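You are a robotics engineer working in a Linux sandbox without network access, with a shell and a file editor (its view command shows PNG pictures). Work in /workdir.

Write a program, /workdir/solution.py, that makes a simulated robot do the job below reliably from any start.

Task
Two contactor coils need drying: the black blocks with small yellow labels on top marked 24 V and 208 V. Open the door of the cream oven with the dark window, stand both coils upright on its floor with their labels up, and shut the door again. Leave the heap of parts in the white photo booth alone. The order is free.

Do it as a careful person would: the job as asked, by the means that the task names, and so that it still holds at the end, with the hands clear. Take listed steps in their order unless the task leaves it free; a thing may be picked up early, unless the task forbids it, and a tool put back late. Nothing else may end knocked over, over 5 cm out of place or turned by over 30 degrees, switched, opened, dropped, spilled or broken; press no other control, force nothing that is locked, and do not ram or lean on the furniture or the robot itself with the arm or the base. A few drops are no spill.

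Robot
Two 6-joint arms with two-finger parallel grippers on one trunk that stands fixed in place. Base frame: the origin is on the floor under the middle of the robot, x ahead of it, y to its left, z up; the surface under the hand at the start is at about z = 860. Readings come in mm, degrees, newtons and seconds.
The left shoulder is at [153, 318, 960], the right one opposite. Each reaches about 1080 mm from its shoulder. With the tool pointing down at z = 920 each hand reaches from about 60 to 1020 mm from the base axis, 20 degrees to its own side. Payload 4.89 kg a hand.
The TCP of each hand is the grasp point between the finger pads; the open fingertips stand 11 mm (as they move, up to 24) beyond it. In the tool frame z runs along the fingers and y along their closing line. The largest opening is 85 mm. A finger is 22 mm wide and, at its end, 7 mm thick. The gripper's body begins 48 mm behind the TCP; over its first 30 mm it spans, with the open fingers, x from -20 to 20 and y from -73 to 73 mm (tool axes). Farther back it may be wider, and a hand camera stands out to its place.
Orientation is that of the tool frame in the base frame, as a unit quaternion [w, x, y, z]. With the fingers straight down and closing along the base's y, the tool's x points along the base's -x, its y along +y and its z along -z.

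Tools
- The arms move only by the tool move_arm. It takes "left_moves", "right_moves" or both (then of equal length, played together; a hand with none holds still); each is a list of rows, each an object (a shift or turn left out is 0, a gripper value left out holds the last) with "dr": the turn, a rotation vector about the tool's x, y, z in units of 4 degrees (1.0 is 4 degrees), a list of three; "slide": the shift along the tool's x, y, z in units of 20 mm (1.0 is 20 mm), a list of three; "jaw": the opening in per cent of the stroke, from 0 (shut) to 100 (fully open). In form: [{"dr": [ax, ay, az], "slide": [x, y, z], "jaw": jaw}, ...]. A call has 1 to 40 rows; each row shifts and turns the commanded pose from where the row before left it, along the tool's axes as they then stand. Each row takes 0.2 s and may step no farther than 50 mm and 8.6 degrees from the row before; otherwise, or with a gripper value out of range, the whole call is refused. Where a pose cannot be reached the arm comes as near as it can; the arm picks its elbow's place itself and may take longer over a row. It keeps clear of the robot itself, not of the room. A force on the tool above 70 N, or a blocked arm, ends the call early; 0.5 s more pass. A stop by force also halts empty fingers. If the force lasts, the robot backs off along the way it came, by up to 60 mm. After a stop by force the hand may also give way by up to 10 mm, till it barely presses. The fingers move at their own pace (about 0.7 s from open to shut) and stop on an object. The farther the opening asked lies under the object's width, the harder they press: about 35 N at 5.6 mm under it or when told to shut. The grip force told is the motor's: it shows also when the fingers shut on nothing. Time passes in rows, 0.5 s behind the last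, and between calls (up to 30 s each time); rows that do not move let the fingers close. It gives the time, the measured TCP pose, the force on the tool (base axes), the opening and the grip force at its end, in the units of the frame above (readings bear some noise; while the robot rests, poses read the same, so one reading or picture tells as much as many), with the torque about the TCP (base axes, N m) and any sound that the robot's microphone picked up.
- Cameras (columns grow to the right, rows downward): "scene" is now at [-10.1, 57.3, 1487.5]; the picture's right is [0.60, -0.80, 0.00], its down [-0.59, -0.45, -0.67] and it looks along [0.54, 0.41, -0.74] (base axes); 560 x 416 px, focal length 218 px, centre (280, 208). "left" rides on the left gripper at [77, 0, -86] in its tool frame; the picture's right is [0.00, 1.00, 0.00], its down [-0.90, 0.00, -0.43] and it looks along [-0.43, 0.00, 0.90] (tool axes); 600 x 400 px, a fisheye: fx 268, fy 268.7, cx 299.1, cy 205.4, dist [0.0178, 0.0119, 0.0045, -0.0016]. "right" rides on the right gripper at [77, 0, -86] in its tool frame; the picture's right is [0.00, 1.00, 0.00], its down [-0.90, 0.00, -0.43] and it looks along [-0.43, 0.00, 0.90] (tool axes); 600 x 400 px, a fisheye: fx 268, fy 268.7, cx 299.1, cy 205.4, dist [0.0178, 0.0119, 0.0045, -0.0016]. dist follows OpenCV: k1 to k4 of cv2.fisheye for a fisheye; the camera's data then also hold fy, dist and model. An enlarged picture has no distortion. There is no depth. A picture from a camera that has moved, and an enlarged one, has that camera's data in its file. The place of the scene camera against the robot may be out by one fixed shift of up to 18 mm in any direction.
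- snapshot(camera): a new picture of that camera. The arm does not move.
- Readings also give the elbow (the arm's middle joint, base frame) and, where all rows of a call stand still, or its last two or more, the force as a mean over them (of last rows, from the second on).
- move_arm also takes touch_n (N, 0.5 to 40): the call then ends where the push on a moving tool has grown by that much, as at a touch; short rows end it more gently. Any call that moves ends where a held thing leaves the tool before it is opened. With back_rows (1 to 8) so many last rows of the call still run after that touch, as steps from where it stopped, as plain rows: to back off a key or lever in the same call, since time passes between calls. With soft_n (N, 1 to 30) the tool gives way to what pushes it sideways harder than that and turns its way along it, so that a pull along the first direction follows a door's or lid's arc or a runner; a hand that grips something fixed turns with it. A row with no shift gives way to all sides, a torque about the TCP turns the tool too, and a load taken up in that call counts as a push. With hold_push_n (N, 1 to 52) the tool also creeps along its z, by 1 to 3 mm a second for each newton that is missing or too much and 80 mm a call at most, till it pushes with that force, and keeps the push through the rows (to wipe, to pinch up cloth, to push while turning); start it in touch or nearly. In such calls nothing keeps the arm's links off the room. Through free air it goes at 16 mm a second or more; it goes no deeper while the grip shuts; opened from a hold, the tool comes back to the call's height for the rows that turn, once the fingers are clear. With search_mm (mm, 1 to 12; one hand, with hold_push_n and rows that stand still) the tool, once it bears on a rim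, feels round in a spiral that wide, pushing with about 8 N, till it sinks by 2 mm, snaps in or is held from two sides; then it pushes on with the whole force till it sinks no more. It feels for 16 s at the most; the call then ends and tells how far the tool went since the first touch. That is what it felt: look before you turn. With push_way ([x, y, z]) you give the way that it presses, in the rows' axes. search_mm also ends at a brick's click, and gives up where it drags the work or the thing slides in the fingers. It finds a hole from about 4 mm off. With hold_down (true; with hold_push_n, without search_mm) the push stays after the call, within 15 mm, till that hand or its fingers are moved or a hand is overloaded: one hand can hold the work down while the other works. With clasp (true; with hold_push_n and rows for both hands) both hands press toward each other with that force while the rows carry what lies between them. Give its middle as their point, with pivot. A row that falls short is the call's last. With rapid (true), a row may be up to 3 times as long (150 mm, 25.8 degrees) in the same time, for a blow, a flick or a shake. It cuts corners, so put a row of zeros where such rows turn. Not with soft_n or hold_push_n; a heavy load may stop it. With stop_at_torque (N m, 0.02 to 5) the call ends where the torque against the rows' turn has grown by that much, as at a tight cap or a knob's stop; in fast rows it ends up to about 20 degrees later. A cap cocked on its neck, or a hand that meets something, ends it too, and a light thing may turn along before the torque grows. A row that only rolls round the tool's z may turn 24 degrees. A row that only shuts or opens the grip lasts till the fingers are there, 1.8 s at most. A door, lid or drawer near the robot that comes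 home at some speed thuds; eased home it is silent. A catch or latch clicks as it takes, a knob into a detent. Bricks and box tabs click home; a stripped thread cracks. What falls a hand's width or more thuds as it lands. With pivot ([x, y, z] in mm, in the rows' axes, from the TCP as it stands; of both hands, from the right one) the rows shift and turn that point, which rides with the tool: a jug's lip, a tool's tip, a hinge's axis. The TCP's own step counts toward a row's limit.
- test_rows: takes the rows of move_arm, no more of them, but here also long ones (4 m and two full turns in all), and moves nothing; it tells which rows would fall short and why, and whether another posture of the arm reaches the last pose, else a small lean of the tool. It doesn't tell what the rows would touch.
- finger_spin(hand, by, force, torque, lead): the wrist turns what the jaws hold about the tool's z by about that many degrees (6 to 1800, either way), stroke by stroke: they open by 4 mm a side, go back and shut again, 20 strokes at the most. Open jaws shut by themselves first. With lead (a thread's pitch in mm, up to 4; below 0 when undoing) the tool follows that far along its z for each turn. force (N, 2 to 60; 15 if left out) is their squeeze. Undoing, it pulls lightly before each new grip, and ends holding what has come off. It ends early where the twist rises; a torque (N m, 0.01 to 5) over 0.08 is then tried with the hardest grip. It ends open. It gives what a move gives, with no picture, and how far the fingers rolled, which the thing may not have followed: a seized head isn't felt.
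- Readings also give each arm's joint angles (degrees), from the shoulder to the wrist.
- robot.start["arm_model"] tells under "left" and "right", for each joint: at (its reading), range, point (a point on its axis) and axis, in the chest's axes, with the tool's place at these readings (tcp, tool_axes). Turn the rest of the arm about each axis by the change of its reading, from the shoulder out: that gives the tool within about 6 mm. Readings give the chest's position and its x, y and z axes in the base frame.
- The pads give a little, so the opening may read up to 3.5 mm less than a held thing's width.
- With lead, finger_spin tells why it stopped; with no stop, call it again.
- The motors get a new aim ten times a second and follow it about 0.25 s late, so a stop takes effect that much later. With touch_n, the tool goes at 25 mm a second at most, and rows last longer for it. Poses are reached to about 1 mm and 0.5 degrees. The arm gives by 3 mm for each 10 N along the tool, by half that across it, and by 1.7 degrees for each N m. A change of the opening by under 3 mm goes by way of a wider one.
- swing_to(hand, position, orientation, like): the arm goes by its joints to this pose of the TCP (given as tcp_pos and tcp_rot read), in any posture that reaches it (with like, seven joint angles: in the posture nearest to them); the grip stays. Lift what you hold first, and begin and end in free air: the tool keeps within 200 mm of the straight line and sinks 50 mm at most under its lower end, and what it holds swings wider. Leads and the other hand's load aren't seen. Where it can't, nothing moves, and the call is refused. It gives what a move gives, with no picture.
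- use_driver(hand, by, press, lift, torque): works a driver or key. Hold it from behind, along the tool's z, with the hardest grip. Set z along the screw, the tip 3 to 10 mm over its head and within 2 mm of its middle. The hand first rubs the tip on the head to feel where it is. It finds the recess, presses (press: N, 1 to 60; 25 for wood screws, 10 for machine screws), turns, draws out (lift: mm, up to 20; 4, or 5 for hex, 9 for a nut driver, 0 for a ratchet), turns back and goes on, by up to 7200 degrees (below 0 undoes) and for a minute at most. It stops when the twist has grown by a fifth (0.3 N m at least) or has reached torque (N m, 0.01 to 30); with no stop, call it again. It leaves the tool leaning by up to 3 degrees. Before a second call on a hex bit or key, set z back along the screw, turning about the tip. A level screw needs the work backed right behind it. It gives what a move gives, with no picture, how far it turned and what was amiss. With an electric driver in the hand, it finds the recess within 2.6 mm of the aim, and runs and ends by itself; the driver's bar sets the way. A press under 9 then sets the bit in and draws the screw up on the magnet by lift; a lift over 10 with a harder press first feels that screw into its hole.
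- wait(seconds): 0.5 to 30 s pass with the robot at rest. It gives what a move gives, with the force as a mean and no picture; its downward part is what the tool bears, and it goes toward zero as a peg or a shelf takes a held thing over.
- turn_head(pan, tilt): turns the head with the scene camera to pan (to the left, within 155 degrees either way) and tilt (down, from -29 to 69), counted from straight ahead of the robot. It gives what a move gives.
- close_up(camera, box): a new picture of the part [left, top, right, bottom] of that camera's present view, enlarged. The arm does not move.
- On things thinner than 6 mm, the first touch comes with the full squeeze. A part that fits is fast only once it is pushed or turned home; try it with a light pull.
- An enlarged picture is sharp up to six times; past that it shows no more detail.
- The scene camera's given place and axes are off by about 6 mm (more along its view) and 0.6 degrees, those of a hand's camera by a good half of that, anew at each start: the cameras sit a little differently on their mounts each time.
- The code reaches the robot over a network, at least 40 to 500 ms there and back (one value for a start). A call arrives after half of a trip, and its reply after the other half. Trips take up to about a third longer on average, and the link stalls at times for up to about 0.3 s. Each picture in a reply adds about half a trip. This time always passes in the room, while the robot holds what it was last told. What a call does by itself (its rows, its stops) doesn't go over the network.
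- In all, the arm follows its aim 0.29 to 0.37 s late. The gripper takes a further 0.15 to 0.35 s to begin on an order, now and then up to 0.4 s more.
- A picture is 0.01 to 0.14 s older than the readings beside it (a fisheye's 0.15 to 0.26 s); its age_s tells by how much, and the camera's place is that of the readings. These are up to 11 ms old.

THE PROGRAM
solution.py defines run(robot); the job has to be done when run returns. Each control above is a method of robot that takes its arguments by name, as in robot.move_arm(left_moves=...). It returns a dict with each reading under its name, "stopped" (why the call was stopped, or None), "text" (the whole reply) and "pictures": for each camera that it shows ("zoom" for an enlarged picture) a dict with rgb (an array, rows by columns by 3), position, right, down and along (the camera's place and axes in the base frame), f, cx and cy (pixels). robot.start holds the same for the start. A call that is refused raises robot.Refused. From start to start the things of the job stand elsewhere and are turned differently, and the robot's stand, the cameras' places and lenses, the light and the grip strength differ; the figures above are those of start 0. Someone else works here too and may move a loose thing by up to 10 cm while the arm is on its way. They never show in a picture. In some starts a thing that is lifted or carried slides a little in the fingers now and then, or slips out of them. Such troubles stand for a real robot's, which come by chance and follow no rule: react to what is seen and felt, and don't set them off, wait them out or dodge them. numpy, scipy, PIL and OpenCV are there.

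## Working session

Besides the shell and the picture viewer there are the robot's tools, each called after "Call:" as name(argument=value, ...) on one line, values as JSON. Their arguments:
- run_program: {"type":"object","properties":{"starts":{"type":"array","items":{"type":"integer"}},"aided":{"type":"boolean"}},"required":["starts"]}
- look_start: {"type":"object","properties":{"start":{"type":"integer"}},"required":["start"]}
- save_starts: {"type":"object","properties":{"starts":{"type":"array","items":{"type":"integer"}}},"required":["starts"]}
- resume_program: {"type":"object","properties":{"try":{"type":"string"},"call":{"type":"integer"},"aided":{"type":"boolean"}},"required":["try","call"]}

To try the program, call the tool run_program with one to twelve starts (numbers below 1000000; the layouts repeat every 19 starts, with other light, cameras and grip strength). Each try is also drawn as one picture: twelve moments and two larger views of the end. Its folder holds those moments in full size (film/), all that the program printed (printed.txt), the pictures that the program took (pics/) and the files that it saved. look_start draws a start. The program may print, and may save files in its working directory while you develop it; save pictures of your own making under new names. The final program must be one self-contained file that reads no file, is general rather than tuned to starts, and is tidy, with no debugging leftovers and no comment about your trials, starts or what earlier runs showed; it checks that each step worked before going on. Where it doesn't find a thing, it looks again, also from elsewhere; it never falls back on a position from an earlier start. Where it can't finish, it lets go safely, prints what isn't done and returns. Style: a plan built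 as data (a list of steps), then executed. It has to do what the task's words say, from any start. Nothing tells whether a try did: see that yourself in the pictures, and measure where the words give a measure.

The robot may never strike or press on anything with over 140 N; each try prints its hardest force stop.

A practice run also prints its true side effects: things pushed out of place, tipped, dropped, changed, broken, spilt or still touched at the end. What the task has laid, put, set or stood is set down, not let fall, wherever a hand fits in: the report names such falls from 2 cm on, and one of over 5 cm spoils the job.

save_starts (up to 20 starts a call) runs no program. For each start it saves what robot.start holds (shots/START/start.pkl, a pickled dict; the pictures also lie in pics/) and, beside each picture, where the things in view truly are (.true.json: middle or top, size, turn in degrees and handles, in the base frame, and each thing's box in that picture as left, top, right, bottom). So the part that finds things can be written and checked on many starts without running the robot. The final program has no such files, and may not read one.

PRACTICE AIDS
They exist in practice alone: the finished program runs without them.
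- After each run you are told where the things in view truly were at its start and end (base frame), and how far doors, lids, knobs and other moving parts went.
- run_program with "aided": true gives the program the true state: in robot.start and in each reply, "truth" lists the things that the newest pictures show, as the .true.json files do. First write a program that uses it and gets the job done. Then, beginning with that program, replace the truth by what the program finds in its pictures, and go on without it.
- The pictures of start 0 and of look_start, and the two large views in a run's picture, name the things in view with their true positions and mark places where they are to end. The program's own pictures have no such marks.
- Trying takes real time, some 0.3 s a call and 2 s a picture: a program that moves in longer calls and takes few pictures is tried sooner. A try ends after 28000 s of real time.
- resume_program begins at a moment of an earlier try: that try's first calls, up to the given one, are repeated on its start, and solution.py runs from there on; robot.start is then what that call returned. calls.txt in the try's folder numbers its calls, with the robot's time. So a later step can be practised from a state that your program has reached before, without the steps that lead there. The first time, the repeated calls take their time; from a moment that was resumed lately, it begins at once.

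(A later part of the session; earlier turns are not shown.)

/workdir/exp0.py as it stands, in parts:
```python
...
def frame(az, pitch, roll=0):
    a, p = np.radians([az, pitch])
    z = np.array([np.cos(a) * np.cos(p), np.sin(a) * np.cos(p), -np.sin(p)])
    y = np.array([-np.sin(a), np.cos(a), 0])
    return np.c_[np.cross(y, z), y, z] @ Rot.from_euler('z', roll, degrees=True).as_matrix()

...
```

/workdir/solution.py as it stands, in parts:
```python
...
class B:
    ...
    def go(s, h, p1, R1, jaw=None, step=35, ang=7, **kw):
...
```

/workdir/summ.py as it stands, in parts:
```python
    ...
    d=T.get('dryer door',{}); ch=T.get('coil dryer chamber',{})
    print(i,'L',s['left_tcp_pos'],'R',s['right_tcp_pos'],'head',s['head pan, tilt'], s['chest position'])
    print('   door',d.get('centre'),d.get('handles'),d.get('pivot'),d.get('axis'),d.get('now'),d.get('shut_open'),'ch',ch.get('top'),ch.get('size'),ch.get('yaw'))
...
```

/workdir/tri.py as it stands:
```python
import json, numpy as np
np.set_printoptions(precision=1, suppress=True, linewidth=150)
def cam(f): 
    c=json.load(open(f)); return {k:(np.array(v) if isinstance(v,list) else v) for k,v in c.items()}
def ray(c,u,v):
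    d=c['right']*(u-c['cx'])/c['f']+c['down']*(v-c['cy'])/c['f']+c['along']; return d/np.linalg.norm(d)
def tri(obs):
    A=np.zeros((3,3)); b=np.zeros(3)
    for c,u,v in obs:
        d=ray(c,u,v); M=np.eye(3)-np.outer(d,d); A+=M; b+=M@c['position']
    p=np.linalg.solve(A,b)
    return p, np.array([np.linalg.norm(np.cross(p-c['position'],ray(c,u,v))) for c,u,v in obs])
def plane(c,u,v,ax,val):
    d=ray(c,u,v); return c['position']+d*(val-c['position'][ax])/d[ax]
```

```bash
mkdir -p /workdir/src; cd /workdir; cat > src/a_geom.py <<'E'
"""Open the coil dryer, stand both contactor coils on its floor and shut it again.

Lengths are in mm and angles in degrees. A hand pose is [x, y, z, heading, pitch]: the
fingers point along the heading, pitched below the level, and close along a level line.
"""
from dataclasses import dataclass
from itertools import product

import cv2
import numpy as np
from scipy import ndimage
from scipy.sparse.csgraph import dijkstra
from scipy.spatial.transform import Rotation

TABLE = 860.0
UP = np.array([0.0, 0.0, 1.0])
STROKE = 85.0
COIL = np.array([52.0, 21.0, 71.0])
CORNERS = np.array(list(product((-1.0, 1.0), repeat=3)))

# The oven in its own frame: origin under the hinge, x into the chamber, y to the left.
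OVEN_FRONT, OVEN_FLOOR = 12.0, 40.0
OVEN_WALLS = [((12, -300, 0), (242, 0, 40)), ((12, -300, 210), (242, 0, 234)),
              ((12, -300, 0), (242, -214, 234)), ((12, -16, 0), (242, 0, 234)),
              ((225, -300, 0), (242, 0, 234))]
OVEN_CONTROLS = ((-14, -278, 40), (12, -240, 146))
OVEN_VENT = ((175, -130, 232), (210, -95, 256))
DOOR_LEAF = ((-7, -218, 35), (10, 0, 222))
DOOR_HANDLE = ((-44, -204, 74), (-7, -192, 184))
HANDLE_BAR = np.array([-38.0, -198.0, 128.0])
DOOR_WIDE = 106.0


class Trouble(Exception):
    """A step did not come out as it should."""


# ---------------------------------------------------------------- geometry

def wrap(angle, period=360.0):
    return (angle + period / 2) % period - period / 2


def length(v):
    return np.sqrt(np.sum(v * v, axis=-1))


def unit(v):
    return v / np.maximum(length(v), 1e-9)[..., None]


def level(heading):
    a = np.radians(heading)
    return np.stack([np.cos(a), np.sin(a), np.zeros_like(a)], axis=-1)


def spin(angle):
    """Rotation matrices about the vertical."""
    x = level(np.asarray(angle, float))
    return np.stack([x, np.cross(UP, x), np.broadcast_to(UP, x.shape)], axis=-1)


def tool_axes(pose):
    pose = np.asarray(pose, float)
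    pitch = np.radians(pose[..., 4:5])
    z = level(pose[..., 3]) * np.cos(pitch) - UP * np.sin(pitch)
    y = level(pose[..., 3] + 90)
    return np.stack([np.cross(y, z), y, z], axis=-1)


def hand_pose(point, heading, pitch):
    return np.array([*point, heading, pitch], float)


def shifted(pose, by):
    return pose + np.array([*by, 0.0, 0.0])


def backed(pose, distance):
    return shifted(pose, -distance * tool_axes(pose)[:, 2])


def span(a, b):
    """Roughly how far any part of the hand travels between two poses."""
    return length((b - a) * [1, 1, 1, 4, 4])


def trace(poses, step=8.0):
    """Closely spaced poses along the straight legs between the given ones."""
    legs = [np.linspace(a, b, int(span(a, b) / step) + 2) for a, b in zip(poses, poses[1:])]
    return np.concatenate(legs) if legs else np.array(poses)


def beads(a, b, radius, count):
    """A row of spheres (x, y, z, r) from a to b."""
    t = np.linspace(0, 1, count)[:, None]
    centres = np.asarray(a, float)[..., None, :] * (1 - t) + np.asarray(b, float)[..., None, :] * t
    return np.concatenate([centres, np.full(centres.shape[:-1] + (1,), float(radius))], axis=-1)


@dataclass
class Box:
    centre: np.ndarray
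    axes: np.ndarray
    half: np.ndarray

    def distance(self, points):
        beyond = np.abs((points - self.centre) @ self.axes) - self.half
        return length(np.maximum(beyond, 0)) + np.minimum(beyond.max(axis=-1), 0)

    def corners(self):
        return self.centre + (CORNERS * self.half) @ self.axes.T

    def spheres(self, radius=3.0):
        """Small spheres that outline the box."""
        ticks = [np.linspace(radius - h, h - radius, int(h / 9) + 2) for h in self.half]
        points = self.centre + np.array(list(product(*ticks))) @ self.axes.T
        return np.c_[points, np.full(len(points), radius + 1)]

    def seen_from(self, pose):
        """The box in the tool's frame."""
        axes = tool_axes(pose)
        return Box((self.centre - pose[:3]) @ axes, axes.T @ self.axes, self.half)

    def carried_to(self, pose):
        """A box given in the tool's frame, in the base frame."""
        axes = tool_axes(pose)
        return Box(pose[:3] + axes @ self.centre, axes @ self.axes, self.half)


@dataclass
class Oven:
    hinge: np.ndarray
    yaw: float
    door: float = 0.0

    def point(self, local, swing=0.0):
        return self.hinge + np.asarray(local, float) @ spin(self.yaw - swing).T

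    def local(self, points):
        return (points - self.hinge) @ spin(self.yaw)

    def box(self, bounds, swing=0.0):
        low, high = np.array(bounds, float)
        return Box(self.point((low + high) / 2, swing), spin(self.yaw - swing), (high - low) / 2)

    def body(self):
        return [self.box(b) for b in OVEN_WALLS + [OVEN_CONTROLS, OVEN_VENT]]

    def leaf(self):
        return [self.box(DOOR_LEAF, self.door), self.box(DOOR_HANDLE, self.door)]


# ---------------------------------------------------------------- the robot's shape

def gripper_spheres(opening):
    """The gripper with its camera, in the tool's frame."""
    half = opening / 2
    knuckle = -77.5 + np.sqrt(57.5 ** 2 - (half - 5.7) ** 2)
    elbow = np.array([55 + 0.17 * half, -63.5 - 0.56 * half])
    parts = [beads((0, 0, -103), (0, 0, -140), 39, 3), beads((0, -24, -86), (0, 24, -86), 22, 3),
             beads((-44, 0, -104), (-44, 0, -140), 19, 4), beads((79, 0, -103), (45, 0, -118), 19, 3)]
    for s in (-1, 1):
        for x in (-6, 6):
            parts.append(beads((x, s * (half + 5), knuckle + 39.5), (x, s * (half + 7), knuckle + 9), 6, 4))
        for x in (-10, 10):
            parts.append(beads((x, s * (half + 8), knuckle - 3), (x, s * 13, -66), 9, 4))
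        parts.append(beads((0, s * (half + 21), knuckle - 7), (0, s * (elbow[0] - 4), elbow[1]), 13, 4))
    return np.concatenate(parts)


class Arm:
    """Inverse kinematics of one arm in its elbow-up, wrist-down posture."""

    def __init__(self, name, start):
        model = start["arm_model"][name]
        used = [0, 1, 3, 4, 5, 6]
        base, shoulder, elbow, fore, wrist1, wrist2 = np.array(model["point"])[used]
        across = np.array(model["axis"][1])
        self.name = name
        self.base = base + start["chest position"]
        self.offsets = np.array([shoulder - base, elbow - shoulder, wrist1 - fore]) @ across
        self.side = np.sign(self.offsets[0])
        self.upper = length(elbow - shoulder - self.offsets[1] * across)
        self.fore = length(fore - elbow)
        self.wrist = length(wrist2 - wrist1)
        self.hand = length(np.array(model["tcp"]) - wrist2) + self.wrist
        self.limits = np.array(model["range"])[used] + [6, -6]
        self.limits[2, 0], self.limits[4] = 20, (18, 162)

    def solve(self, poses):
        """Whether the poses are in reach, and the spheres of the upper and the lower arm."""
        axes = tool_axes(poses)
        x, z = axes[..., 0], axes[..., 2]
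        wrist2 = poses[:, :3] - self.hand * z
        out = wrist2 - self.base
        lean = self.offsets.sum() / np.maximum(length(out[:, :2]), 1.0)
        heading = np.degrees(np.arctan2(out[:, 1], out[:, 0]) - np.arcsin(np.clip(lean, -1, 1)))
        ahead, across = level(heading), level(heading + 90)
        link = unit(np.cross(z, across))
        wrist1 = wrist2 - self.wrist * link
        reach, rise = np.sum((wrist1 - self.base) * ahead, axis=1), wrist1[:, 2] - self.base[2]
        bend = (reach ** 2 + rise ** 2 - self.upper ** 2 - self.fore ** 2) / (2 * self.upper * self.fore)
        q3 = np.arccos(np.clip(bend, -1, 1))
        q2 = np.arctan2(reach, rise) - np.arctan2(self.fore * np.sin(q3), self.upper + self.fore * np.cos(q3))
        q4 = q2 + q3 + np.arctan2(link[:, 2], np.sum(link * ahead, axis=1))
        q5 = np.arccos(np.clip(self.side * np.sum(z * across, axis=1), -1, 1))
        q6 = np.arctan2(self.side * np.sum(np.cross(x, link) * z, axis=1), -np.sum(x * link, axis=1))
        joints = np.c_[self.side * heading, np.degrees(np.c_[q2, q3, q4, q5, q6])]
        fits = np.all((joints > self.limits[:, 0]) & (joints < self.limits[:, 1]), axis=1) & (np.abs(lean) < 0.75)

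        base = np.broadcast_to(self.base, wrist1.shape)
        shoulder = base + self.offsets[0] * across
        elbow = shoulder + self.upper * (ahead * np.sin(q2)[:, None] + UP * np.cos(q2)[:, None])
        crook = elbow + self.offsets[1] * across
        fore = wrist1 - self.offsets[2] * across
        upper = [beads(base, base - 140 * UP, 66, 3), beads(shoulder, elbow, 62, 8), beads(crook, crook, 62, 1)]
        lower = [beads(crook, fore, 44, 10), beads(fore - 22 * self.side * across, wrist1, 44, 5),
                 beads(wrist1 - 22 * link, wrist2, 44, 4), beads(wrist2 - 22 * z, wrist2 + 75 * z, 43, 4)]
        return fits, joints, np.concatenate(upper, axis=1), np.concatenate(lower, axis=1)

    def spheres(self, pose, opening):
        """The whole arm at one pose."""
        upper, lower = self.solve(pose[None])[2:]
        return np.concatenate([upper[0], lower[0], attach(gripper_spheres(opening), pose[None])[0]])


def attach(spheres, poses):
    centres = poses[:, None, :3] + spheres[:, :3] @ tool_axes(poses).transpose(0, 2, 1)
    return np.concatenate([centres, np.broadcast_to(spheres[:, 3:], centres.shape[:2] + (1,))], axis=-1)


def gap_between(a, b):
    """The least gap between two sets of spheres, for each pose."""
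    a, b = a[..., :, None, :], b[..., None, :, :]
    return (length(a[..., :3] - b[..., :3]) - a[..., 3] - b[..., 3]).min(axis=(-2, -1))
E
cat > t_model.py <<'E'
import sys,pickle,json; exec(open('src/a_geom.py').read())
from tri import cam
st=pickle.load(open('shots/0/start.pkl','rb'))
L,R=Arm('left',st),Arm('right',st)
print(L.offsets,L.upper,L.fore,L.wrist,L.hand,L.side,R.side)
for a,p in [(L,[600,330,1060,-30,50]),(L,[547.5,497,1035.2,-87,45]),(R,[450,-100,1200,90,45]),(R,[473.8,-18.8,1142.4,0,90])]:
    print(a.solve(np.array([p],float))[:2])
def draw(f,sph):
    c=cam(f+'.json'); im=cv2.resize(cv2.imread(f+'.png'),None,fx=1.5,fy=1.5)
    for x in sph:
        d=x[:3]-c['position']; z=d@c['along']
        if z<30: continue
        cv2.circle(im,(int(1.5*(c['cx']+c['f']*(d@c['right'])/z)),int(1.5*(c['cy']+c['f']*(d@c['down'])/z))),int(1.5*c['f']*x[3]/z),(0,255,0),1)
    return im[-624:,:840]
a=draw('runs/002_start0/pics/008_zoom',L.spheres(np.array([559.8,259.5,1048.2,0,45.]),85))
b=draw('runs/003_start0/pics/039_zoom',L.spheres(np.array([501.9,230.6,1152.5,0,90.]),85))
c=draw('runs/003_start0/pics/041_zoom',L.spheres(np.array([500.2,229.8,1148.6,90,90.]),25))
cv2.imwrite('pics/a.png',np.hstack([a[:,:600],b[:,50:650],c[:,50:550]]))
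E
python3 t_model.py
```

```text
[-138.   131.  -126.9] 425.0309284163341 392.05718970578766 141.35579224071435 283.4558274271984 -1.0 1.0
(array([ True]), array([[-20.7, -17.4, 130.7, 141.3,  60.2, -43.1]]))
(array([ True]), array([[ -44.2,    4.2,   96.1,   67. ,   57.9, -141.1]]))
(array([ True]), array([[ -2.1, -20. , 103.2,  81.1,  45. , -93. ]]))
(array([ True]), array([[30.7,  3.9, 79.9, 83.9, 90. , 30.7]]))
```

View /workdir/pics/a.png

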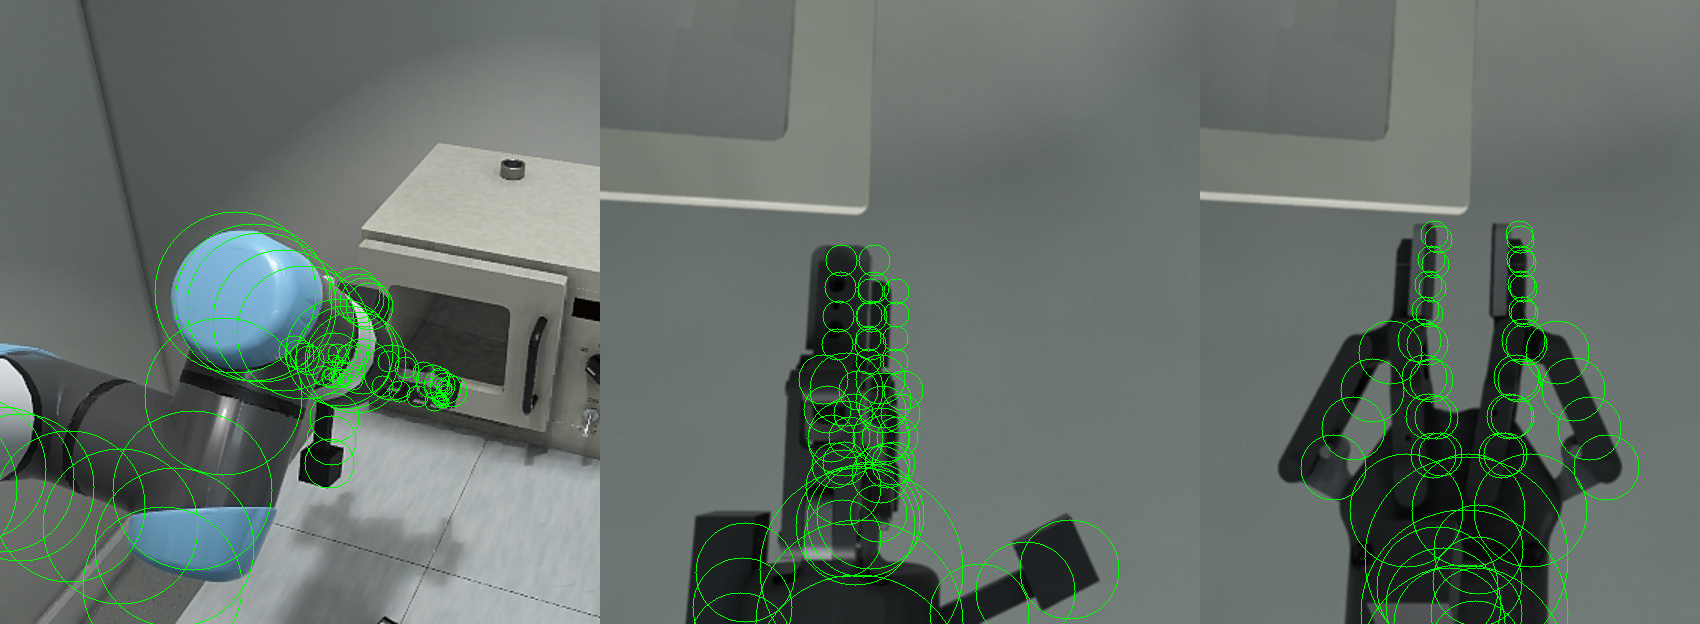

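```bash
cd /workdir; python3 - <<'E'
s=open('src/a_geom.py').read()
s=s.replace("base, shoulder, elbow, fore, wrist1, wrist2 = np","base, shoulder, elbow, fore, wrist1, flange = np")
s=s.replace("self.wrist = length(wrist2 - wrist1)","self.wrist = abs((flange - wrist1) @ model[\"axis\"][5])")
s=s.replace("""self.hand = length(np.array(model["tcp"]) - wrist2) + self.wrist""","""self.hand = abs((model["tcp"] - wrist1) @ model["axis"][6])""")
open('src/a_geom.py','w').write(s)
E
python3 t_model.py
cat > t_slots.py <<'E'
import sys,pickle,json,time; exec(open('src/a_geom.py').read())
st=pickle.load(open('shots/0/start.pkl','rb'))
L,R=Arm('left',st),Arm('right',st)
def clear(arm,poses,boxes,op):
    ok,j,up,lo=arm.solve(poses)
    S=np.concatenate([lo,attach(gripper_spheres(op),poses)],1)
    c=np.min([(b.distance(S[...,:3])-S[...,3]).min(1) for b in boxes],0)
    return np.where(ok,c,-99)
for arm,P in [(L,(728,358)),(L,(978,408)),(L,(778,508)),(R,(828,-142))]:
  ov=Oven(np.array([*P,860.]),0,106)
  for pitch,h in [(30,42),(35,42),(40,42)]:
    out=[]
    for y in range(-150,-39,10):
      best=[]
      for x in (62,80,100):
        azs=np.arange(-20,50,5.)
        c=[]
        for az in azs:
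            t=ov.point([x,y,40+h])-8*level(az)
            ps=trace([hand_pose(t+7*UP,az,pitch),hand_pose(t+7*UP-110*level(az),az,pitch)],15)
            cb=Box(ov.point([x,y,76]),spin(az),COIL/2)
            cw=min(ov.box(b).distance(cb.corners()).min() for b in OVEN_WALLS[2:])
            c.append(min(cw,clear(arm,ps,ov.body()+ov.leaf(),36).min()))
        i=np.argmax(c); best.append(f'{c[i]:.0f}@{azs[i]:.0f}')
      out.append(f'{y}:'+'/'.join(best))
    print(arm.name,P,pitch,' '.join(out[1::2]))
E
python3 t_slots.py
```

```text
[-138.   131.  -126.9] 425.0309284163341 392.05718970578766 99.98654 242.01475999999997 -1.0 1.0
(array([ True]), array([[-17.6,  -6.7, 125. , 147.8,  61.7, -40. ]]))
(array([ True]), array([[ -41.8,    8.7,   99.2,   75.9,   56.5, -138.7]]))
(array([ True]), array([[  2.2, -13.1, 104.1,  93.1,  45. , -87. ]]))
(array([ True]), array([[30.7,  9.3, 80. , 89.3, 90. , 30.7]]))
left (728, 358) 30 -140:1@10/-5@10/-9@10 -120:11@15/7@15/1@15 -100:16@25/8@25/-1@20 -80:16@30/6@30/-4@25 -60:13@35/3@35/-6@35 -40:-6@45/-6@45/-6@45
left (728, 358) 35 -140:-1@10/-6@10/-10@10 -120:8@15/1@15/-11@15 -100:9@25/-1@20/-13@20 -80:6@30/-4@25/-14@25 -60:4@35/-7@35/-14@35 -40:-6@45/-11@40/-14@40
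left (728, 358) 40 -140:-3@10/-9@10/-20@5 -120:2@15/-10@15/-21@10 -100:-1@25/-12@20/-22@20 -80:-3@30/-13@25/-22@25 -60:-5@35/-16@35/-22@35 -40:-10@40/-20@40/-22@40
left (978, 408) 30 -140:7@5/1@5/-2@5 -120:11@15/7@15/1@15 -100:19@20/9@20/-1@20 -80:16@30/8@25/-3@25 -60:13@35/5@30/-5@30 -40:-6@45/-6@45/-7@40
left (978, 408) 35 -140:6@5/1@5/-9@5 -120:11@15/1@15/-10@10 -100:10@20/-1@20/-11@15 -80:9@25/-3@25/-13@20 -60:4@30/-5@30/-14@30 -40:-6@45/-7@35/-14@35
left (978, 408) 40 -140:3@5/-8@5/-20@5 -120:2@15/-9@10/-21@10 -100:0@20/-10@15/-22@15 -80:-1@25/-13@20/-22@20 -60:-3@30/-14@30/-22@30 -40:-8@40/-16@35/-22@35
left (778, 508) 30 -140:9@0/3@0/-0@5 -120:17@10/11@10/1@10 -100:19@15/10@15/1@15 -80:17@25/9@20/-1@20 -60:13@35/7@25/-3@25 -40:-6@45/-6@45/-6@45
left (778, 508) 35 -140:8@0/2@0/-8@0 -120:11@10/1@10/-9@5 -100:11@15/1@15/-10@10 -80:10@20/-1@20/-11@15 -60:9@25/-3@25/-14@20 -40:-6@45/-7@35/-14@30
left (778, 508) 40 -140:3@0/-8@0/-20@0 -120:3@5/-8@5/-20@0 -100:2@15/-9@10/-21@10 -80:0@20/-10@15/-22@15 -60:-1@25/-12@20/-22@20 -40:-6@35/-14@30/-22@30
right (828, -142) 30 -140:21@-10/12@-5/2@0 -120:21@0/12@0/2@0 -100:21@0/12@0/2@0 -80:20@15/11@10/2@5 -60:13@35/8@25/-1@20 -40:-6@45/-6@45/-6@45
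right (828, -142) 35 -140:12@0/2@0/-8@0 -120:12@0/2@0/-8@0 -100:12@0/2@0/-8@0 -80:11@10/2@5/-8@0 -60:9@25/-1@20/-10@10 -40:-6@45/-7@35/-14@25
right (828, -142) 40 -140:3@0/-8@0/-20@0 -120:3@0/-8@0/-20@0 -100:3@0/-8@0/-20@0 -80:3@5/-8@0/-20@0 -60:0@20/-9@10/-20@0 -40:-6@35/-13@25/-20@5
```

```bash
cd /workdir; sed -i 's/beads((79, 0, -103), (45, 0, -118), 19, 3)/beads((80, 0, -103), (45, 0, -118), 17, 3)/' src/a_geom.py
cat > src/b_plan.py <<'E'


# ---------------------------------------------------------------- planning

TRUNK = Box(np.array([-100.0, 0.0, 1200.0]), np.eye(3), np.array([160.0, 130.0, 420.0]))
OUT_OF_REACH = -1000.0


@dataclass
class Room:
    """All that one arm has to keep clear of."""
    arm: Arm
    boxes: list
    other_arm: np.ndarray
    clutter: object = None

    def gaps(self, poses, opening, load=None, floor=TABLE):
        """The least gap to anything, for each pose. A load is a box in the tool's frame."""
        fits, _, upper, lower = self.arm.solve(poses)
        result = np.full(len(poses), OUT_OF_REACH)
        if not fits.any():
            return result
        poses, upper, lower = poses[fits], upper[fits], lower[fits]
        hand = attach(gripper_spheres(opening), poses)
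        outline = np.concatenate([lower[:, 10::2], hand[:, :13:2], hand[:, 13::6]], axis=1)
        own = [gap_between(outline, upper) - 10, gap_between(outline, self.other_arm[::2]) - 45,
               gap_between(lower[:, :10:2], self.other_arm[::2]) - 45, gap_between(hand[:, :13], lower[:, :10]),
               (np.concatenate([lower, hand], axis=1) @ [0, 0, 1, -1]).min(axis=1) - TABLE]
        parts = [upper[:, 6:], lower, hand]
        if load is not None:
            parts.append(attach(load.spheres(), poses))
            own.append((parts[-1] @ [0, 0, 1, -1]).min(axis=1) - floor)
        result[fits] = np.min(own + [self.gaps_of(np.concatenate(parts, axis=1)).min(axis=1)], axis=0)
        return result

    def gaps_of(self, spheres):
        centres = spheres[..., :3]
        gaps = [box.distance(centres) for box in self.boxes + [TRUNK]]
        if self.clutter is not None:
            gaps.append(self.clutter.distance(centres))
        return np.min(gaps, axis=0) - spheres[..., 3]

    def gap(self, poses, opening, load=None, floor=TABLE):
        return self.gaps(trace(poses), opening, load, floor).min()

    def route(self, start, goal, opening, load=None, margin=20.0):
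        """Poses that lead from start to goal, or None. A load is carried low."""
        ends = self.gaps(np.array([start, goal]), opening, load)
        if ends[1] < 0:
            return None
        ends[0] = max(ends[0], -15.0) if ends[0] > OUT_OF_REACH else margin

        def free(poses):
            need = np.minimum(ends[0] - 2 + 0.1 * span(poses, start), ends[1] - 2 + 0.1 * span(poses, goal))
            return (self.gaps(poses, opening, load) >= np.minimum(need, margin)) | (span(poses, start) < 1)

        if free(trace([start, goal], 12)).all():
            return [start, goal]
        rng = np.random.default_rng(0)
        for spread in (0.6, 1.3):
            nodes = start + rng.random((450, 1)) * (goal - start)
            nodes[:, :2] += rng.normal(0, 130 * spread, (450, 2))
            nodes[:, 2] += rng.random(450) ** 2 * 330 * spread
            nodes[:, 3] += rng.normal(0, 30 * spread, 450)
            if load is None:
                nodes[:, 4] += rng.random(450) * (90 - nodes[:, 4])
            raised = [shifted(end, h * UP) for end in (start, goal) for h in (25, 50, 90, 150, 230)]
            nodes = np.concatenate([raised, nodes])
            nodes = np.concatenate([[start, goal], nodes[free(nodes)][:160]])
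            cost = span(nodes[:, None], nodes[None])
            if load is not None:
                height = np.maximum(nodes[:, 2] - max(start[2], goal[2]), 0)
                cost *= 1 + (height[:, None] + height[None]) / 80
            cost += 60
            checked = set()
            while len(checked) < 350:
                total, before = dijkstra(cost, indices=0, return_predecessors=True)
                if not np.isfinite(total[1]):
                    break
                chain = [1]
                while chain[0] != 0:
                    chain.insert(0, before[chain[0]])
                for leg in zip(chain, chain[1:]):
                    if leg not in checked:
                        checked.add(leg)
                        if not free(trace(nodes[list(leg)], 12)).all():
                            cost[leg] = np.inf
                            break
                else:
                    return list(nodes[chain])
        return None


def handle_pose(oven, swing, slant, pitch):
    """The hand on the door's handle, its heading slanted against the door's normal."""
    return backed(hand_pose(oven.point(HANDLE_BAR, swing), oven.yaw - swing + slant, pitch), 4)


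def grasp_pose(coil, heading, pitch):
    """The hand on a coil that rests on the table, the pads' middle a little above the coil's."""
    top = coil.corners()[:, 2].max()
    height = top - 26 if pitch < 50 else top - 17
    tips = 24 * np.sin(np.radians(pitch)) + 11 * abs(np.cos(np.radians(pitch)))
    point = coil.centre - 8 * np.cos(np.radians(pitch)) * level(heading)
    return hand_pose([*point[:2], max(height, TABLE + tips + 4)], heading, pitch)


def resting_pose(load, point, heading, pitch):
    """The hand's pose at which its load stands on the given point."""
    box = load.carried_to(hand_pose(np.zeros(3), heading, pitch))
    return hand_pose(point - np.array([*box.centre[:2], box.corners()[:, 2].min()]), heading, pitch)
E
cat > src/c_hand.py <<'E'


# ---------------------------------------------------------------- moving

class Hand:
    """One arm of the robot: where it is, and calls that move it."""

    def __init__(self, robot, name):
        self.robot, self.name = robot, name
        self.arm = Arm(name, robot.start)
        self.reply = robot.start
        self.opening = self.width
        self.aim = self.pose

    @property
    def place(self):
        w, x, y, z = self.reply[self.name + "_tcp_rot"]
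        return np.array(self.reply[self.name + "_tcp_pos"], float), Rotation.from_quat([x, y, z, w]).as_matrix()

    @property
    def pose(self):
        point, axes = self.place
        heading = np.degrees(np.arctan2(-axes[0, 1], axes[1, 1]))
        pitch = np.degrees(np.arctan2(-axes[2, 2], axes[:, 2] @ level(heading)))
        facing = self.arm.side * self.reply[self.name + "_joint angles"][0]
        return hand_pose(point, facing + wrap(heading - facing), pitch)

    @property
    def width(self):
        return self.reply[self.name + "_width"]

    def send(self, rows, **options):
        self.reply = self.robot.move_arm(**{self.name + "_moves": rows}, **options)
        return self.reply["stopped"]

    def jaw(self, opening):
        self.opening = opening
        self.send([{"jaw": float(min(100.0, 100 * opening / STROKE))}])

    def follow(self, poses, step=36.0, opening=None, eased=True, **options):
        """Go through the poses. Returns why the robot stopped on the way, or None."""
        way, last = [], self.aim
        for pose in poses:
            count = int(span(last, pose) / step * (1.3 if eased else 1.0)) + 1
            ticks = np.arange(1, count + 1) / count
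            if eased:
                ticks = ticks - 0.3 * np.sin(2 * np.pi * ticks) / (2 * np.pi) * (count > 2)
                ticks = np.append(ticks, 1.0)
            way += [last + t * (pose - last) for t in ticks]
            last = pose
        for first in range(0, len(way), 40):
            part = way[first:first + 40]
            point, axes = self.aim[:3], tool_axes(self.aim)
            rows = []
            for pose in part:
                turn = Rotation.from_matrix(axes.T @ tool_axes(pose)).as_rotvec(degrees=True)
                rows.append({"slide": ((pose[:3] - point) @ axes / 20).tolist(), "dr": (turn / 4).tolist()})
                point, axes = pose[:3], tool_axes(pose)
            if opening is not None:
                rows[0]["jaw"], self.opening = float(min(100.0, 100 * opening / STROKE)), opening
            stopped = self.send(rows, **options)
            self.aim = part[-1]
            if stopped:
                self.aim = self.pose
                return stopped
        return None
E
cat > t_feas.py <<'E'
import sys,pickle,json,time
for f in 'a_geom b_plan'.split(): exec(open(f'src/{f}.py').read())
def truth(i):
    T={};coils={}
    for c in ['scene','left','right']:
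        for t in json.load(open(f'shots/{i}/pics/000_{c}.true.json'))['things']:
            if t['name']=='contactor coil': coils[tuple(t['centre'])]=t
            else: T[t['name']]=t
    bx=lambda t: Box(np.array(t['centre']),spin(t['yaw']),np.array(t['size'])/2)
    ov=Oven(np.array(T['dryer door']['pivot']),0.)
    obs=[bx(t) for t in T.values() if 'foot_top_z' in t and t['size'][2]>5]+[ov.box(((-60,-670,0),(90,-510,120)))]
    return ov,[bx(t) for t in coils.values()],obs
if __name__=='__main__':
  st=pickle.load(open('shots/0/start.pkl','rb'))
  L,R=Arm('left',st),Arm('right',st)
  for i in range(19):
    ov,coils,obs=truth(i)
    arm,oth=(L,R) if ov.hinge[1]>115 else (R,L)
    other=oth.spheres(hand_pose([370,-330*oth.side,1230],0,90),85)
    res=[]
    for sl,pt in product((0,15,30),(40,50)):
        g=[]
        for a in np.linspace(0,106,10):
            o=Oven(ov.hinge,0,a); p=handle_pose(o,a,sl,pt)
            g.append(Room(arm,o.body()+obs+coils,other).gaps(np.array([p]),12)[0])
        res.append(f'{min(g):.0f}')
    ov.door=106; out=[]
    for k,c in enumerate(coils):
      yaw=np.degrees(np.arctan2(c.axes[1,0],c.axes[0,0])); s=[]
      for az in (wrap(yaw),wrap(yaw+180)):
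        g=grasp_pose(c,az,32); pre=shifted(g,-60*level(az)+30*UP)
        room=Room(arm,ov.body()+ov.leaf()+obs+[coils[1-k]],other)
        gap=room.gap([pre,g,shifted(g,25*UP)],55); txt=f'{az:.0f}:{gap:.0f}'
        if gap>5:
            load=c.seen_from(g); e=resting_pose(load,ov.point([62,-68,47]),30,32); e=shifted(e,-105*level(30))
            t=time.time(); r=room.route(shifted(g,25*UP),e,21,load)
            txt+=f'[{len(r)} h{max(p[2] for p in r)-g[2]:.0f} {time.time()-t:.1f}s]' if r else '[none]'
        s.append(txt)
      out.append(' '.join(s))
    print(i,arm.name,'door',' '.join(res),'|',' | '.join(out))
E
python3 t_feas.py
```

```text
0 left door 26 26 27 25 19 17 | 99:15[5 h83 5.0s] -81:-78 | 75:15[2 h46 0.0s] -105:12[3 h46 0.2s]
1 left door 26 26 27 25 19 17 | -137:-48 43:-31 | -130:-32 50:-9
2 left door 26 26 27 25 19 17 | -40:15[2 h46 0.0s] 140:15[2 h46 0.0s] | -119:-10 61:-31
3 left door 26 26 27 25 19 17 | 98:-1000 -82:-20 | -29:-1000 151:15[2 h46 0.0s]
4 left door 26 26 27 25 19 17 | -19:-1000 161:-1000 | -91:-76 89:-14
5 left door 26 26 27 25 19 17 | 14:-13 -166:-1000 | 85:15[3 h46 0.2s] -95:15[3 h46 0.6s]
6 left door 26 26 27 25 19 17 | -76:15[3 h47 0.2s] 104:-1000 | 78:15[3 h46 0.2s] -102:15[3 h46 0.2s]
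7 right door 26 26 27 25 19 17 | 156:-1000 -24:15[2 h46 0.0s] | 78:15[2 h46 0.0s] -102:-18
8 left door 26 26 27 25 19 17 | -51:-6 129:10[3 h55 0.5s] | -15:-1000 165:-1000
9 left door 26 26 27 25 19 17 | -12:-1000 168:-1000 | -48:-1000 132:-26
10 right door 26 26 27 25 19 17 | 29:-1000 -151:-1000 | -28:-1000 152:-1000
11 right door 26 26 27 25 19 17 | -150:-1000 30:-1000 | 124:15[2 h46 0.0s] -56:-10
12 left door 26 26 27 25 19 17 | 89:-10 -91:-18 | 94:-26 -86:15[2 h46 0.0s]
13 left door 26 26 27 25 19 17 | 172:-1000 -8:15[2 h46 0.0s] | 158:-1000 -22:10[2 h46 0.0s]
14 left door 26 26 27 25 19 17 | -165:-1000 15:3 | 83:-34 -97:-36
15 right door 26 26 27 25 19 17 | -140:15[3 h46 0.2s] 40:-1000 | 65:15[2 h46 0.0s] -115:-5
16 left door 26 26 27 25 19 17 | -99:15[3 h46 0.4s] 81:6[4 h62 3.0s] | -129:-52 51:15[3 h46 0.1s]
17 right door 26 26 27 25 19 17 | 174:-1000 -6:-1000 | -51:15[3 h47 0.2s] 129:15[3 h46 0.2s]
18 left door 26 26 27 25 19 17 | 60:10[2 h46 0.0s] -120:-50 | 124:9[4 h62 1.3s] -56:15[4 h46 0.7s]
```

```bash
cd /workdir; cat > src/e_job.py <<'E'


# ---------------------------------------------------------------- the job

LEFT_SLOT = dict(depth=(62, 66), across=(-72, -66, -60), heading=(20, 25, 30, 35))
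RIGHT_SLOT = dict(depth=(62, 66), across=(-150, -140, -132, -124, -116), heading=(-5, 0, 5, 10, 15, 20))
LOW_PITCHES = (31, 35)
HOVER = 7.0


@dataclass
class Grasp:
    pose: np.ndarray
    approach: np.ndarray
    width: float
    load: Box

    @property
    def opening(self):
        return min(self.width + 30, STROKE)

    @property
    def lifted(self):
        return shifted(self.pose, 22 * UP)


def heading_of(direction):
    return np.degrees(np.arctan2(direction[1], direction[0]))


def is_upright(coil):
    return coil.axes[2, 2] > 0.9


class Job:
    def __init__(self, robot):
        self.robot = robot
        self.hands = [Hand(robot, "left"), Hand(robot, "right")]
        self.hand, self.idle = self.hands
        self.oven = self.clutter = self.load = None
        self.coils, self.stowed = [], []

    # ---- moving about

    def room(self, without=None, door=True):
        coils = [c for c in self.coils + self.stowed if c is not without]
        boxes = self.oven.body() + (self.oven.leaf() if door else []) + coils
        return Room(self.hand.arm, boxes, self.idle.arm.spheres(self.idle.pose, STROKE), self.clutter)

    def move(self, poses, **options):
        stopped = self.hand.follow(poses, **options)
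        if stopped:
            raise Trouble(f"the arm stopped: {stopped}")
        if span(self.hand.pose, self.hand.aim) > 12:
            self.hand.aim = self.hand.pose
            raise Trouble("the arm fell short of its aim")

    def travel(self, goal, opening=None):
        """Take the empty hand to a pose by a free way."""
        opening = self.hand.opening if opening is None else opening
        route = self.room().route(self.hand.aim, goal, max(opening, self.hand.opening))
        if route is None:
            raise Trouble("no free way for the hand")
        self.move(route[1:], opening=opening)

    def raise_hands(self):
        for hand in self.hands:
            home = hand_pose([370, -330 * hand.arm.side, 1230], 0, 90)
            if hand.follow([hand_pose([*hand.aim[:2], max(hand.aim[2], 1200)], *hand.aim[3:]), home], opening=STROKE):
                raise Trouble(f"the {hand.name} hand could not be raised")

    def choose_hand(self):
        front = self.oven.point([0, -115, 0])
        self.hand, self.idle = sorted(self.hands, key=lambda h: length(h.arm.base - front))

    # ---- the door

    def door_hold(self, start, end):
        """The slant and pitch with which the hand swings the door most freely."""
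        room = self.room(door=False)
        swings = np.linspace(start, end, 28)

        def merit(hold):
            poses = np.array([handle_pose(self.oven, s, *hold) for s in swings])
            poses = np.concatenate([poses, [backed(poses[0], 60), backed(poses[-1], 60)]])
            return min(room.gaps(poses, 40).min(), 15) - abs(hold[0] - 15) / 10 - abs(hold[1] - 45) / 5

        hold = max(product((0, 15, 30), (40, 45, 52)), key=merit)
        if merit(hold) < 0:
            raise Trouble("no room for the hand to swing the door")
        return hold

    def swing_door(self, end):
        start = self.oven.door
        hold = self.door_hold(start, end)
        grip = handle_pose(self.oven, start, *hold)
        self.travel(backed(grip, 60), opening=45)
        self.move([grip], step=14)
        self.hand.jaw(0)
        try:
            if not 5 < self.hand.width < 16:
                raise Trouble("the fingers missed the handle")
            near = 5.0
            if start < near:
                self.door_arc(hold, near, 1.5)
            self.door_arc(hold, max(end, near), 4.0)
            if end < near:
                self.hand.follow([handle_pose(self.oven, s, *hold) for s in np.arange(near, -1.6, -0.5)],
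                                 eased=False, touch_n=14)
                self.oven.door = 0.0
        finally:
            self.hand.jaw(45)
            self.hand.follow([backed(self.hand.aim, 60)], step=20)

    def door_arc(self, hold, end, pace):
        count = int(abs(end - self.oven.door) / pace * 1.4) + 2
        ticks = np.arange(1, count + 1) / count
        swings = self.oven.door + (end - self.oven.door) * (ticks - 0.7 * np.sin(2 * np.pi * ticks) / (2 * np.pi))
        stopped = self.hand.follow([handle_pose(self.oven, s, *hold) for s in swings], step=45, eased=False)
        self.oven.door = float(np.clip(self.oven.yaw + hold[0] - self.hand.pose[3], 0, 110))
        if stopped or self.hand.width < 5:
            raise Trouble(f"the door did not follow the hand: {stopped or 'the handle slipped out'}")

    def open_door(self):
        self.swing_door(DOOR_WIDE)

    def shut_door(self):
        self.swing_door(0.0)

    # ---- choosing grasps and places

    def grasps(self, coil, axis, pitches, room, least):
        """Grasps with room to spare, the fingers closing along that axis of the coil. Best first."""
        found = []
        for turn, pitch in product((90, -90), pitches):
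            heading = wrap(heading_of(coil.axes[:, axis]) + turn)
            for heading in [heading] + [heading - 360 * np.sign(heading)] * int(abs(heading) > 120):
                pose = grasp_pose(coil, heading, pitch)
                grasp = Grasp(pose, backed(pose, 75), COIL[axis], coil.seen_from(pose))
                gap = min(room.gaps(trace([grasp.approach, pose], 12), grasp.opening).min() + 1,
                          room.gaps(trace([pose, grasp.lifted], 12), grasp.width).min() + 1)
                if gap >= least:
                    found.append((min(gap, 14) - span(self.hand.aim, pose) / 500, grasp))
        return [grasp for _, grasp in sorted(found, key=lambda f: -f[0])]

    def insertion(self, load, pitch, slot, room):
        """The freest way into the chamber: (gap, entry pose, pose with the coil on the floor)."""
        best = (OUT_OF_REACH, None, None)
        for depth, across, heading in product(slot["depth"], slot["across"], slot["heading"]):
            heading += self.oven.yaw
            rest = resting_pose(load, self.oven.point([depth, across, OVEN_FLOOR]), heading, pitch)
            hover = shifted(rest, HOVER * UP)
            for rise in (4, 30):
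                entry = shifted(hover, rise * UP - 105 * level(heading))
                poses = trace([entry, hover], 20)
                gap = min(room.gaps(np.vstack([poses, rest]), COIL[1] + 16).min(),
                          room.gaps_of(attach(load.spheres(), poses[:1]))[0].min(),
                          room.gaps_of(attach(load.spheres(), poses) + 20 * np.append(UP, 0)).min())
                gap += (depth - 62) / 3 - rise / 15
                if gap > best[0]:
                    best = (gap, entry, rest)
        return best

    def plan_stowing(self, coil, slot):
        """A low grasp from which the coil can be carried into the chamber, or None."""
        if not is_upright(coil):
            return None
        room = self.room(without=coil)
        plans = []
        for grasp in self.grasps(coil, 1, LOW_PITCHES, room, 9):
            plans.append((*self.insertion(grasp.load, grasp.pose[4], slot, room), grasp))
        for gap, entry, _, grasp in sorted(plans, key=lambda p: -p[0]):
            if gap > max(2, max(p[0] for p in plans) - 5):
                route = room.route(grasp.lifted, entry, grasp.width, grasp.load)
                if route is not None and max(p[2] for p in route) < entry[2] + 30:
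                    return grasp
        return None

    def plan_shift(self, coil, spots, wanted):
        """A grasp from above, and a route to the first spot at which the upright coil is as wanted."""
        room = self.room(without=coil)
        axis = 0 if abs(coil.axes[2, 1]) > 0.9 else 1
        options = []
        for grasp in self.grasps(coil, axis, (90, 70, 110, 55) if is_upright(coil) else (45, 55, 125, 135), room, 3):
            label = grasp.load.axes[:, 2]
            options.append((grasp, np.degrees(np.arctan2(-label[2], -label[0]))))
        for point, yaw in spots:
            placed = Box(point + COIL[2] / 2 * UP, spin(yaw), COIL / 2)
            if room.gaps_of(placed.spheres()).min() < 30 or not wanted(placed, room):
                continue
            for grasp, pitch in options:
                if not 30 < pitch < 150:
                    continue
                headings = yaw + (90 if axis == 0 else 0) + np.array([-360, -180, 0, 180, 360])
                for heading in sorted(headings, key=lambda h: abs(h - grasp.pose[3]))[:2]:
                    rest = resting_pose(grasp.load, point, heading, pitch)
                    if room.gap([rest, backed(rest, 75)], grasp.opening) > 8:
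                        route = room.route(grasp.lifted, shifted(rest, 22 * UP), grasp.width, grasp.load)
                        if route is not None:
                            return grasp, route
        raise Trouble("no way to move the coil to a better place")

    # ---- handling a coil

    def pick(self, coil, grasp):
        """Take the coil, unless a last look shows that it is no longer there."""
        self.travel(grasp.approach, opening=grasp.opening)
        seen = self.see_coil(coil)
        if seen is None or length(seen.centre - coil.centre) > 12 or seen.axes[:, 0] @ coil.axes[:, 0] < 0.98:
            raise Trouble("the coil is not where it was")
        turn = wrap(heading_of(seen.axes @ grasp.load.axes[1]) - 90 - grasp.pose[3])
        pose = grasp_pose(seen, grasp.pose[3] + turn, grasp.pose[4])
        self.move([backed(pose, 55), pose], step=14)
        self.hand.jaw(0)
        if abs(self.hand.width + 2 - grasp.width) > 6:
            self.let_go(grasp.opening)
            raise Trouble("the fingers missed the coil")
        self.coils = [c for c in self.coils if c is not coil]
        self.load = seen.seen_from(self.hand.pose)
        self.carry([shifted(self.hand.aim, 22 * UP)], step=10)

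    def carry(self, poses, step=24):
        width = self.hand.width
        stopped = self.hand.follow(poses, step=step)
        if self.hand.width < width - 8 or (stopped and self.hand.jaw(0) is None and self.hand.width < width - 8):
            self.load = None
            raise Trouble("the coil slipped out of the fingers")
        if stopped:
            raise Trouble(f"the arm stopped: {stopped}")

    def set_down(self, floor, play):
        """Lower the coil until it touches, and let go. Returns it as it then stands."""
        above = self.load.carried_to(self.hand.pose).corners()[:, 2].min() - floor
        if above > 14:
            self.hand.follow([shifted(self.hand.aim, (10 - above) * UP)], step=4, eased=False, touch_n=5)
            above = 10
        stopped = self.hand.follow([shifted(self.hand.aim, -(above + 8) * UP)], step=1.2, eased=False, touch_n=5)
        coil = self.load.carried_to(self.hand.pose)
        width = self.hand.width
        self.load = None
        self.let_go(width + play)
        if not stopped:
            raise Trouble("the coil did not touch down")
        return Box(np.append(coil.centre[:2], floor + COIL[2] / 2), spin(heading_of(coil.axes[:, 0])), COIL / 2)

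    def let_go(self, opening):
        self.hand.jaw(min(opening, STROKE))
        pose = self.hand.aim
        if pose[4] < 40:
            self.hand.follow([shifted(pose, 3 * UP - 30 * level(pose[3])), shifted(pose, 25 * UP - 95 * level(pose[3]))], step=14)
        else:
            self.hand.follow([backed(pose, 75)], step=14)

    def shift(self, coil, spots, wanted):
        grasp, route = self.plan_shift(coil, spots, wanted)
        self.pick(coil, grasp)
        self.carry(route[1:])
        self.load = self.see_held()
        self.coils.append(self.set_down(TABLE, 30))

    def bring_forward(self, coil):
        """Stand the coil before the chamber, turned so that the hand can take it from the front."""
        spots = [(self.oven.point([x, y, 0]), self.oven.yaw + heading)
                 for x, y, heading in product((-110, -150, -200, -260, -320), (-130, -90, -170, -220), (20, 0, 45, -25, 75))]
        self.shift(coil, spots, lambda placed, room: self.grasps(placed, 1, LOW_PITCHES[:1], room, 12))

    def stow(self, slot):
        order = sorted(self.coils, key=lambda c: -self.oven.local(c.centre)[0])
        for coil in order:
            grasp = self.plan_stowing(coil, slot)
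            if grasp:
                break
        else:
            self.bring_forward(order[0])
            coil = self.coils[-1]
            grasp = self.plan_stowing(coil, slot)
            if grasp is None:
                raise Trouble("no way to carry the coil into the oven")
        self.pick(coil, grasp)
        room = self.room()
        _, entry, _ = self.insertion(self.load, grasp.pose[4], slot, room)
        route = room.route(self.hand.aim, entry, grasp.width, self.load)
        self.carry(route[1:])
        self.load = self.see_held()
        gap, entry, rest = self.insertion(self.load, grasp.pose[4], slot, room)
        print("insertion", round(gap, 1), self.oven.local(rest[:3]).round(), rest[3:])
        self.carry([entry, shifted(rest, HOVER * UP)], step=12)
        self.stowed.append(self.set_down(TABLE + OVEN_FLOOR, 18))
        self.see_chamber()
E
cat > src/z_aided.py <<'E'


import pickle, time
class Rec:
    def __init__(s, robot): s.r = robot; s.start = robot.start; s.n = 0; s.truth = robot.start.get('truth'); s.Refused = robot.Refused; s.tag = ''
    def __getattr__(s, name):
        def call(**kw):
            r = getattr(s.r, name)(**kw); s.n += 1
            if r.get('truth'): s.truth = r['truth']
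            if r.get('stopped'): print('  stop', s.n, r['t'], r['stopped'][:150])
            for k in r:
                if not k.startswith(('left_', 'right_', 'chest', 'head')) and k not in ('t', 'text', 'stopped', 'truth', 'pictures') and name != 'close_up': print('  note', s.n, k, str(r[k])[:120])
            if r.get('pictures'):
                pickle.dump((s.tag, name, kw, r), open(f'rec{s.n:03d}.pkl', 'wb'))
            return r
        return call

class Aided(Job):
    def snap(s, tag, box=None):
        s.robot.tag = (tag, s.hand.name, s.hand.pose, s.hand.width)
        if box is None: return s.robot.snapshot(camera=s.hand.name)
        return s.robot.close_up(camera=s.hand.name, box=box)
    def bx(s, t): return Box(np.array(t['centre']), spin(t['yaw']), np.array(t['size']) / 2)
    def true_coils(s): return [t for t in s.robot.truth if t['name'] == 'contactor coil']
    def find_oven(s):
        s.robot.turn_head(pan=0, tilt=40); s.robot.tag = ('scene',); s.robot.snapshot(camera='scene')
        T = {t['name']: t for t in s.robot.truth}
        s.oven = Oven(np.array(T['dryer door']['pivot']), 0.); s.choose_hand()
        obs = [s.bx(t) for t in T.values() if 'foot_top_z' in t and t['size'][2] > 5 and t['name'] != 'contactor coil'] + [s.oven.box(((-60, -670, 0), (90, -510, 120)))]
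        class C:
            def distance(_, p): return np.min([b.distance(p) for b in obs], 0)
        s.clutter = C(); s.coils = [s.bx(t) for t in s.true_coils()]
        for x, y, z, a, p in [(-330, -120, 330, 0, 95), (-300, -400, 330, 0, 95), (-150, -270, 310, 0, 100)]:
            s.travel(hand_pose(s.oven.point([x, y, z]), a, p)); s.snap('survey')
        s.snap('fingers', [130, 190, 470, 400])
        s.travel(hand_pose(s.oven.point([-150, -170, 240]), 0, 55)); s.snap('survey'); s.snap('oven', [150, 50, 450, 350])
    def resurvey(s):
        s.travel(hand_pose(s.oven.point([-280, -220, 330]), 0, 95), opening=85); s.snap('survey')
        print('  coils', [(t['centre'], t['yaw'], t['tilt']) for t in s.true_coils()])
        s.coils = [s.bx(t) for t in s.true_coils() if t['centre'][2] < 900]
    def see_coil(s, coil):
        s.snap('coil', [180, 80, 420, 320])
        t = min(s.true_coils(), key=lambda t: length(t['centre'] - coil.centre)); b = s.bx(t)
        if b.axes[:, 0] @ coil.axes[:, 0] < 0: b.axes = b.axes @ spin(180.)
        print('  see_coil', (b.centre - coil.centre).round(), 'aim err', (s.hand.pose - s.hand.aim).round(1))
        return b
    def see_held(s):
        s.snap('held', [150, 50, 450, 350]); b = s.load.carried_to(s.hand.pose)
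        t = min(s.true_coils(), key=lambda t: length(t['centre'] - b.centre))
        print('  held', ((t['centre'] - b.centre) @ spin(s.hand.pose[3])).round(1), 'tilt', t['tilt'], 'w', s.hand.width, 'aim err', (s.hand.pose - s.hand.aim).round(1))
        return s.load
    def see_chamber(s): s.snap('chamber', [150, 50, 450, 350])

def run(robot):
    job = Aided(Rec(robot))
    job.raise_hands(); job.find_oven(); job.open_door()
    for slot in (LEFT_SLOT, RIGHT_SLOT):
        for k in range(3):
            try: job.stow(slot); break
            except Trouble as e:
                print('TROUBLE', e); job.resurvey()
                if any(t['tilt'] > 10 for t in job.true_coils()): return
    job.shut_door()
    job.travel(hand_pose(job.oven.point([-150, -170, 240]), 0, 55), opening=85); job.snap('shut', [150, 50, 450, 350])
    print('cpu', time.process_time())
E
cat src/a_geom.py src/b_plan.py src/c_hand.py src/e_job.py src/z_aided.py > solution.py; python3 -c "import solution"
```

```text
(no output)
```

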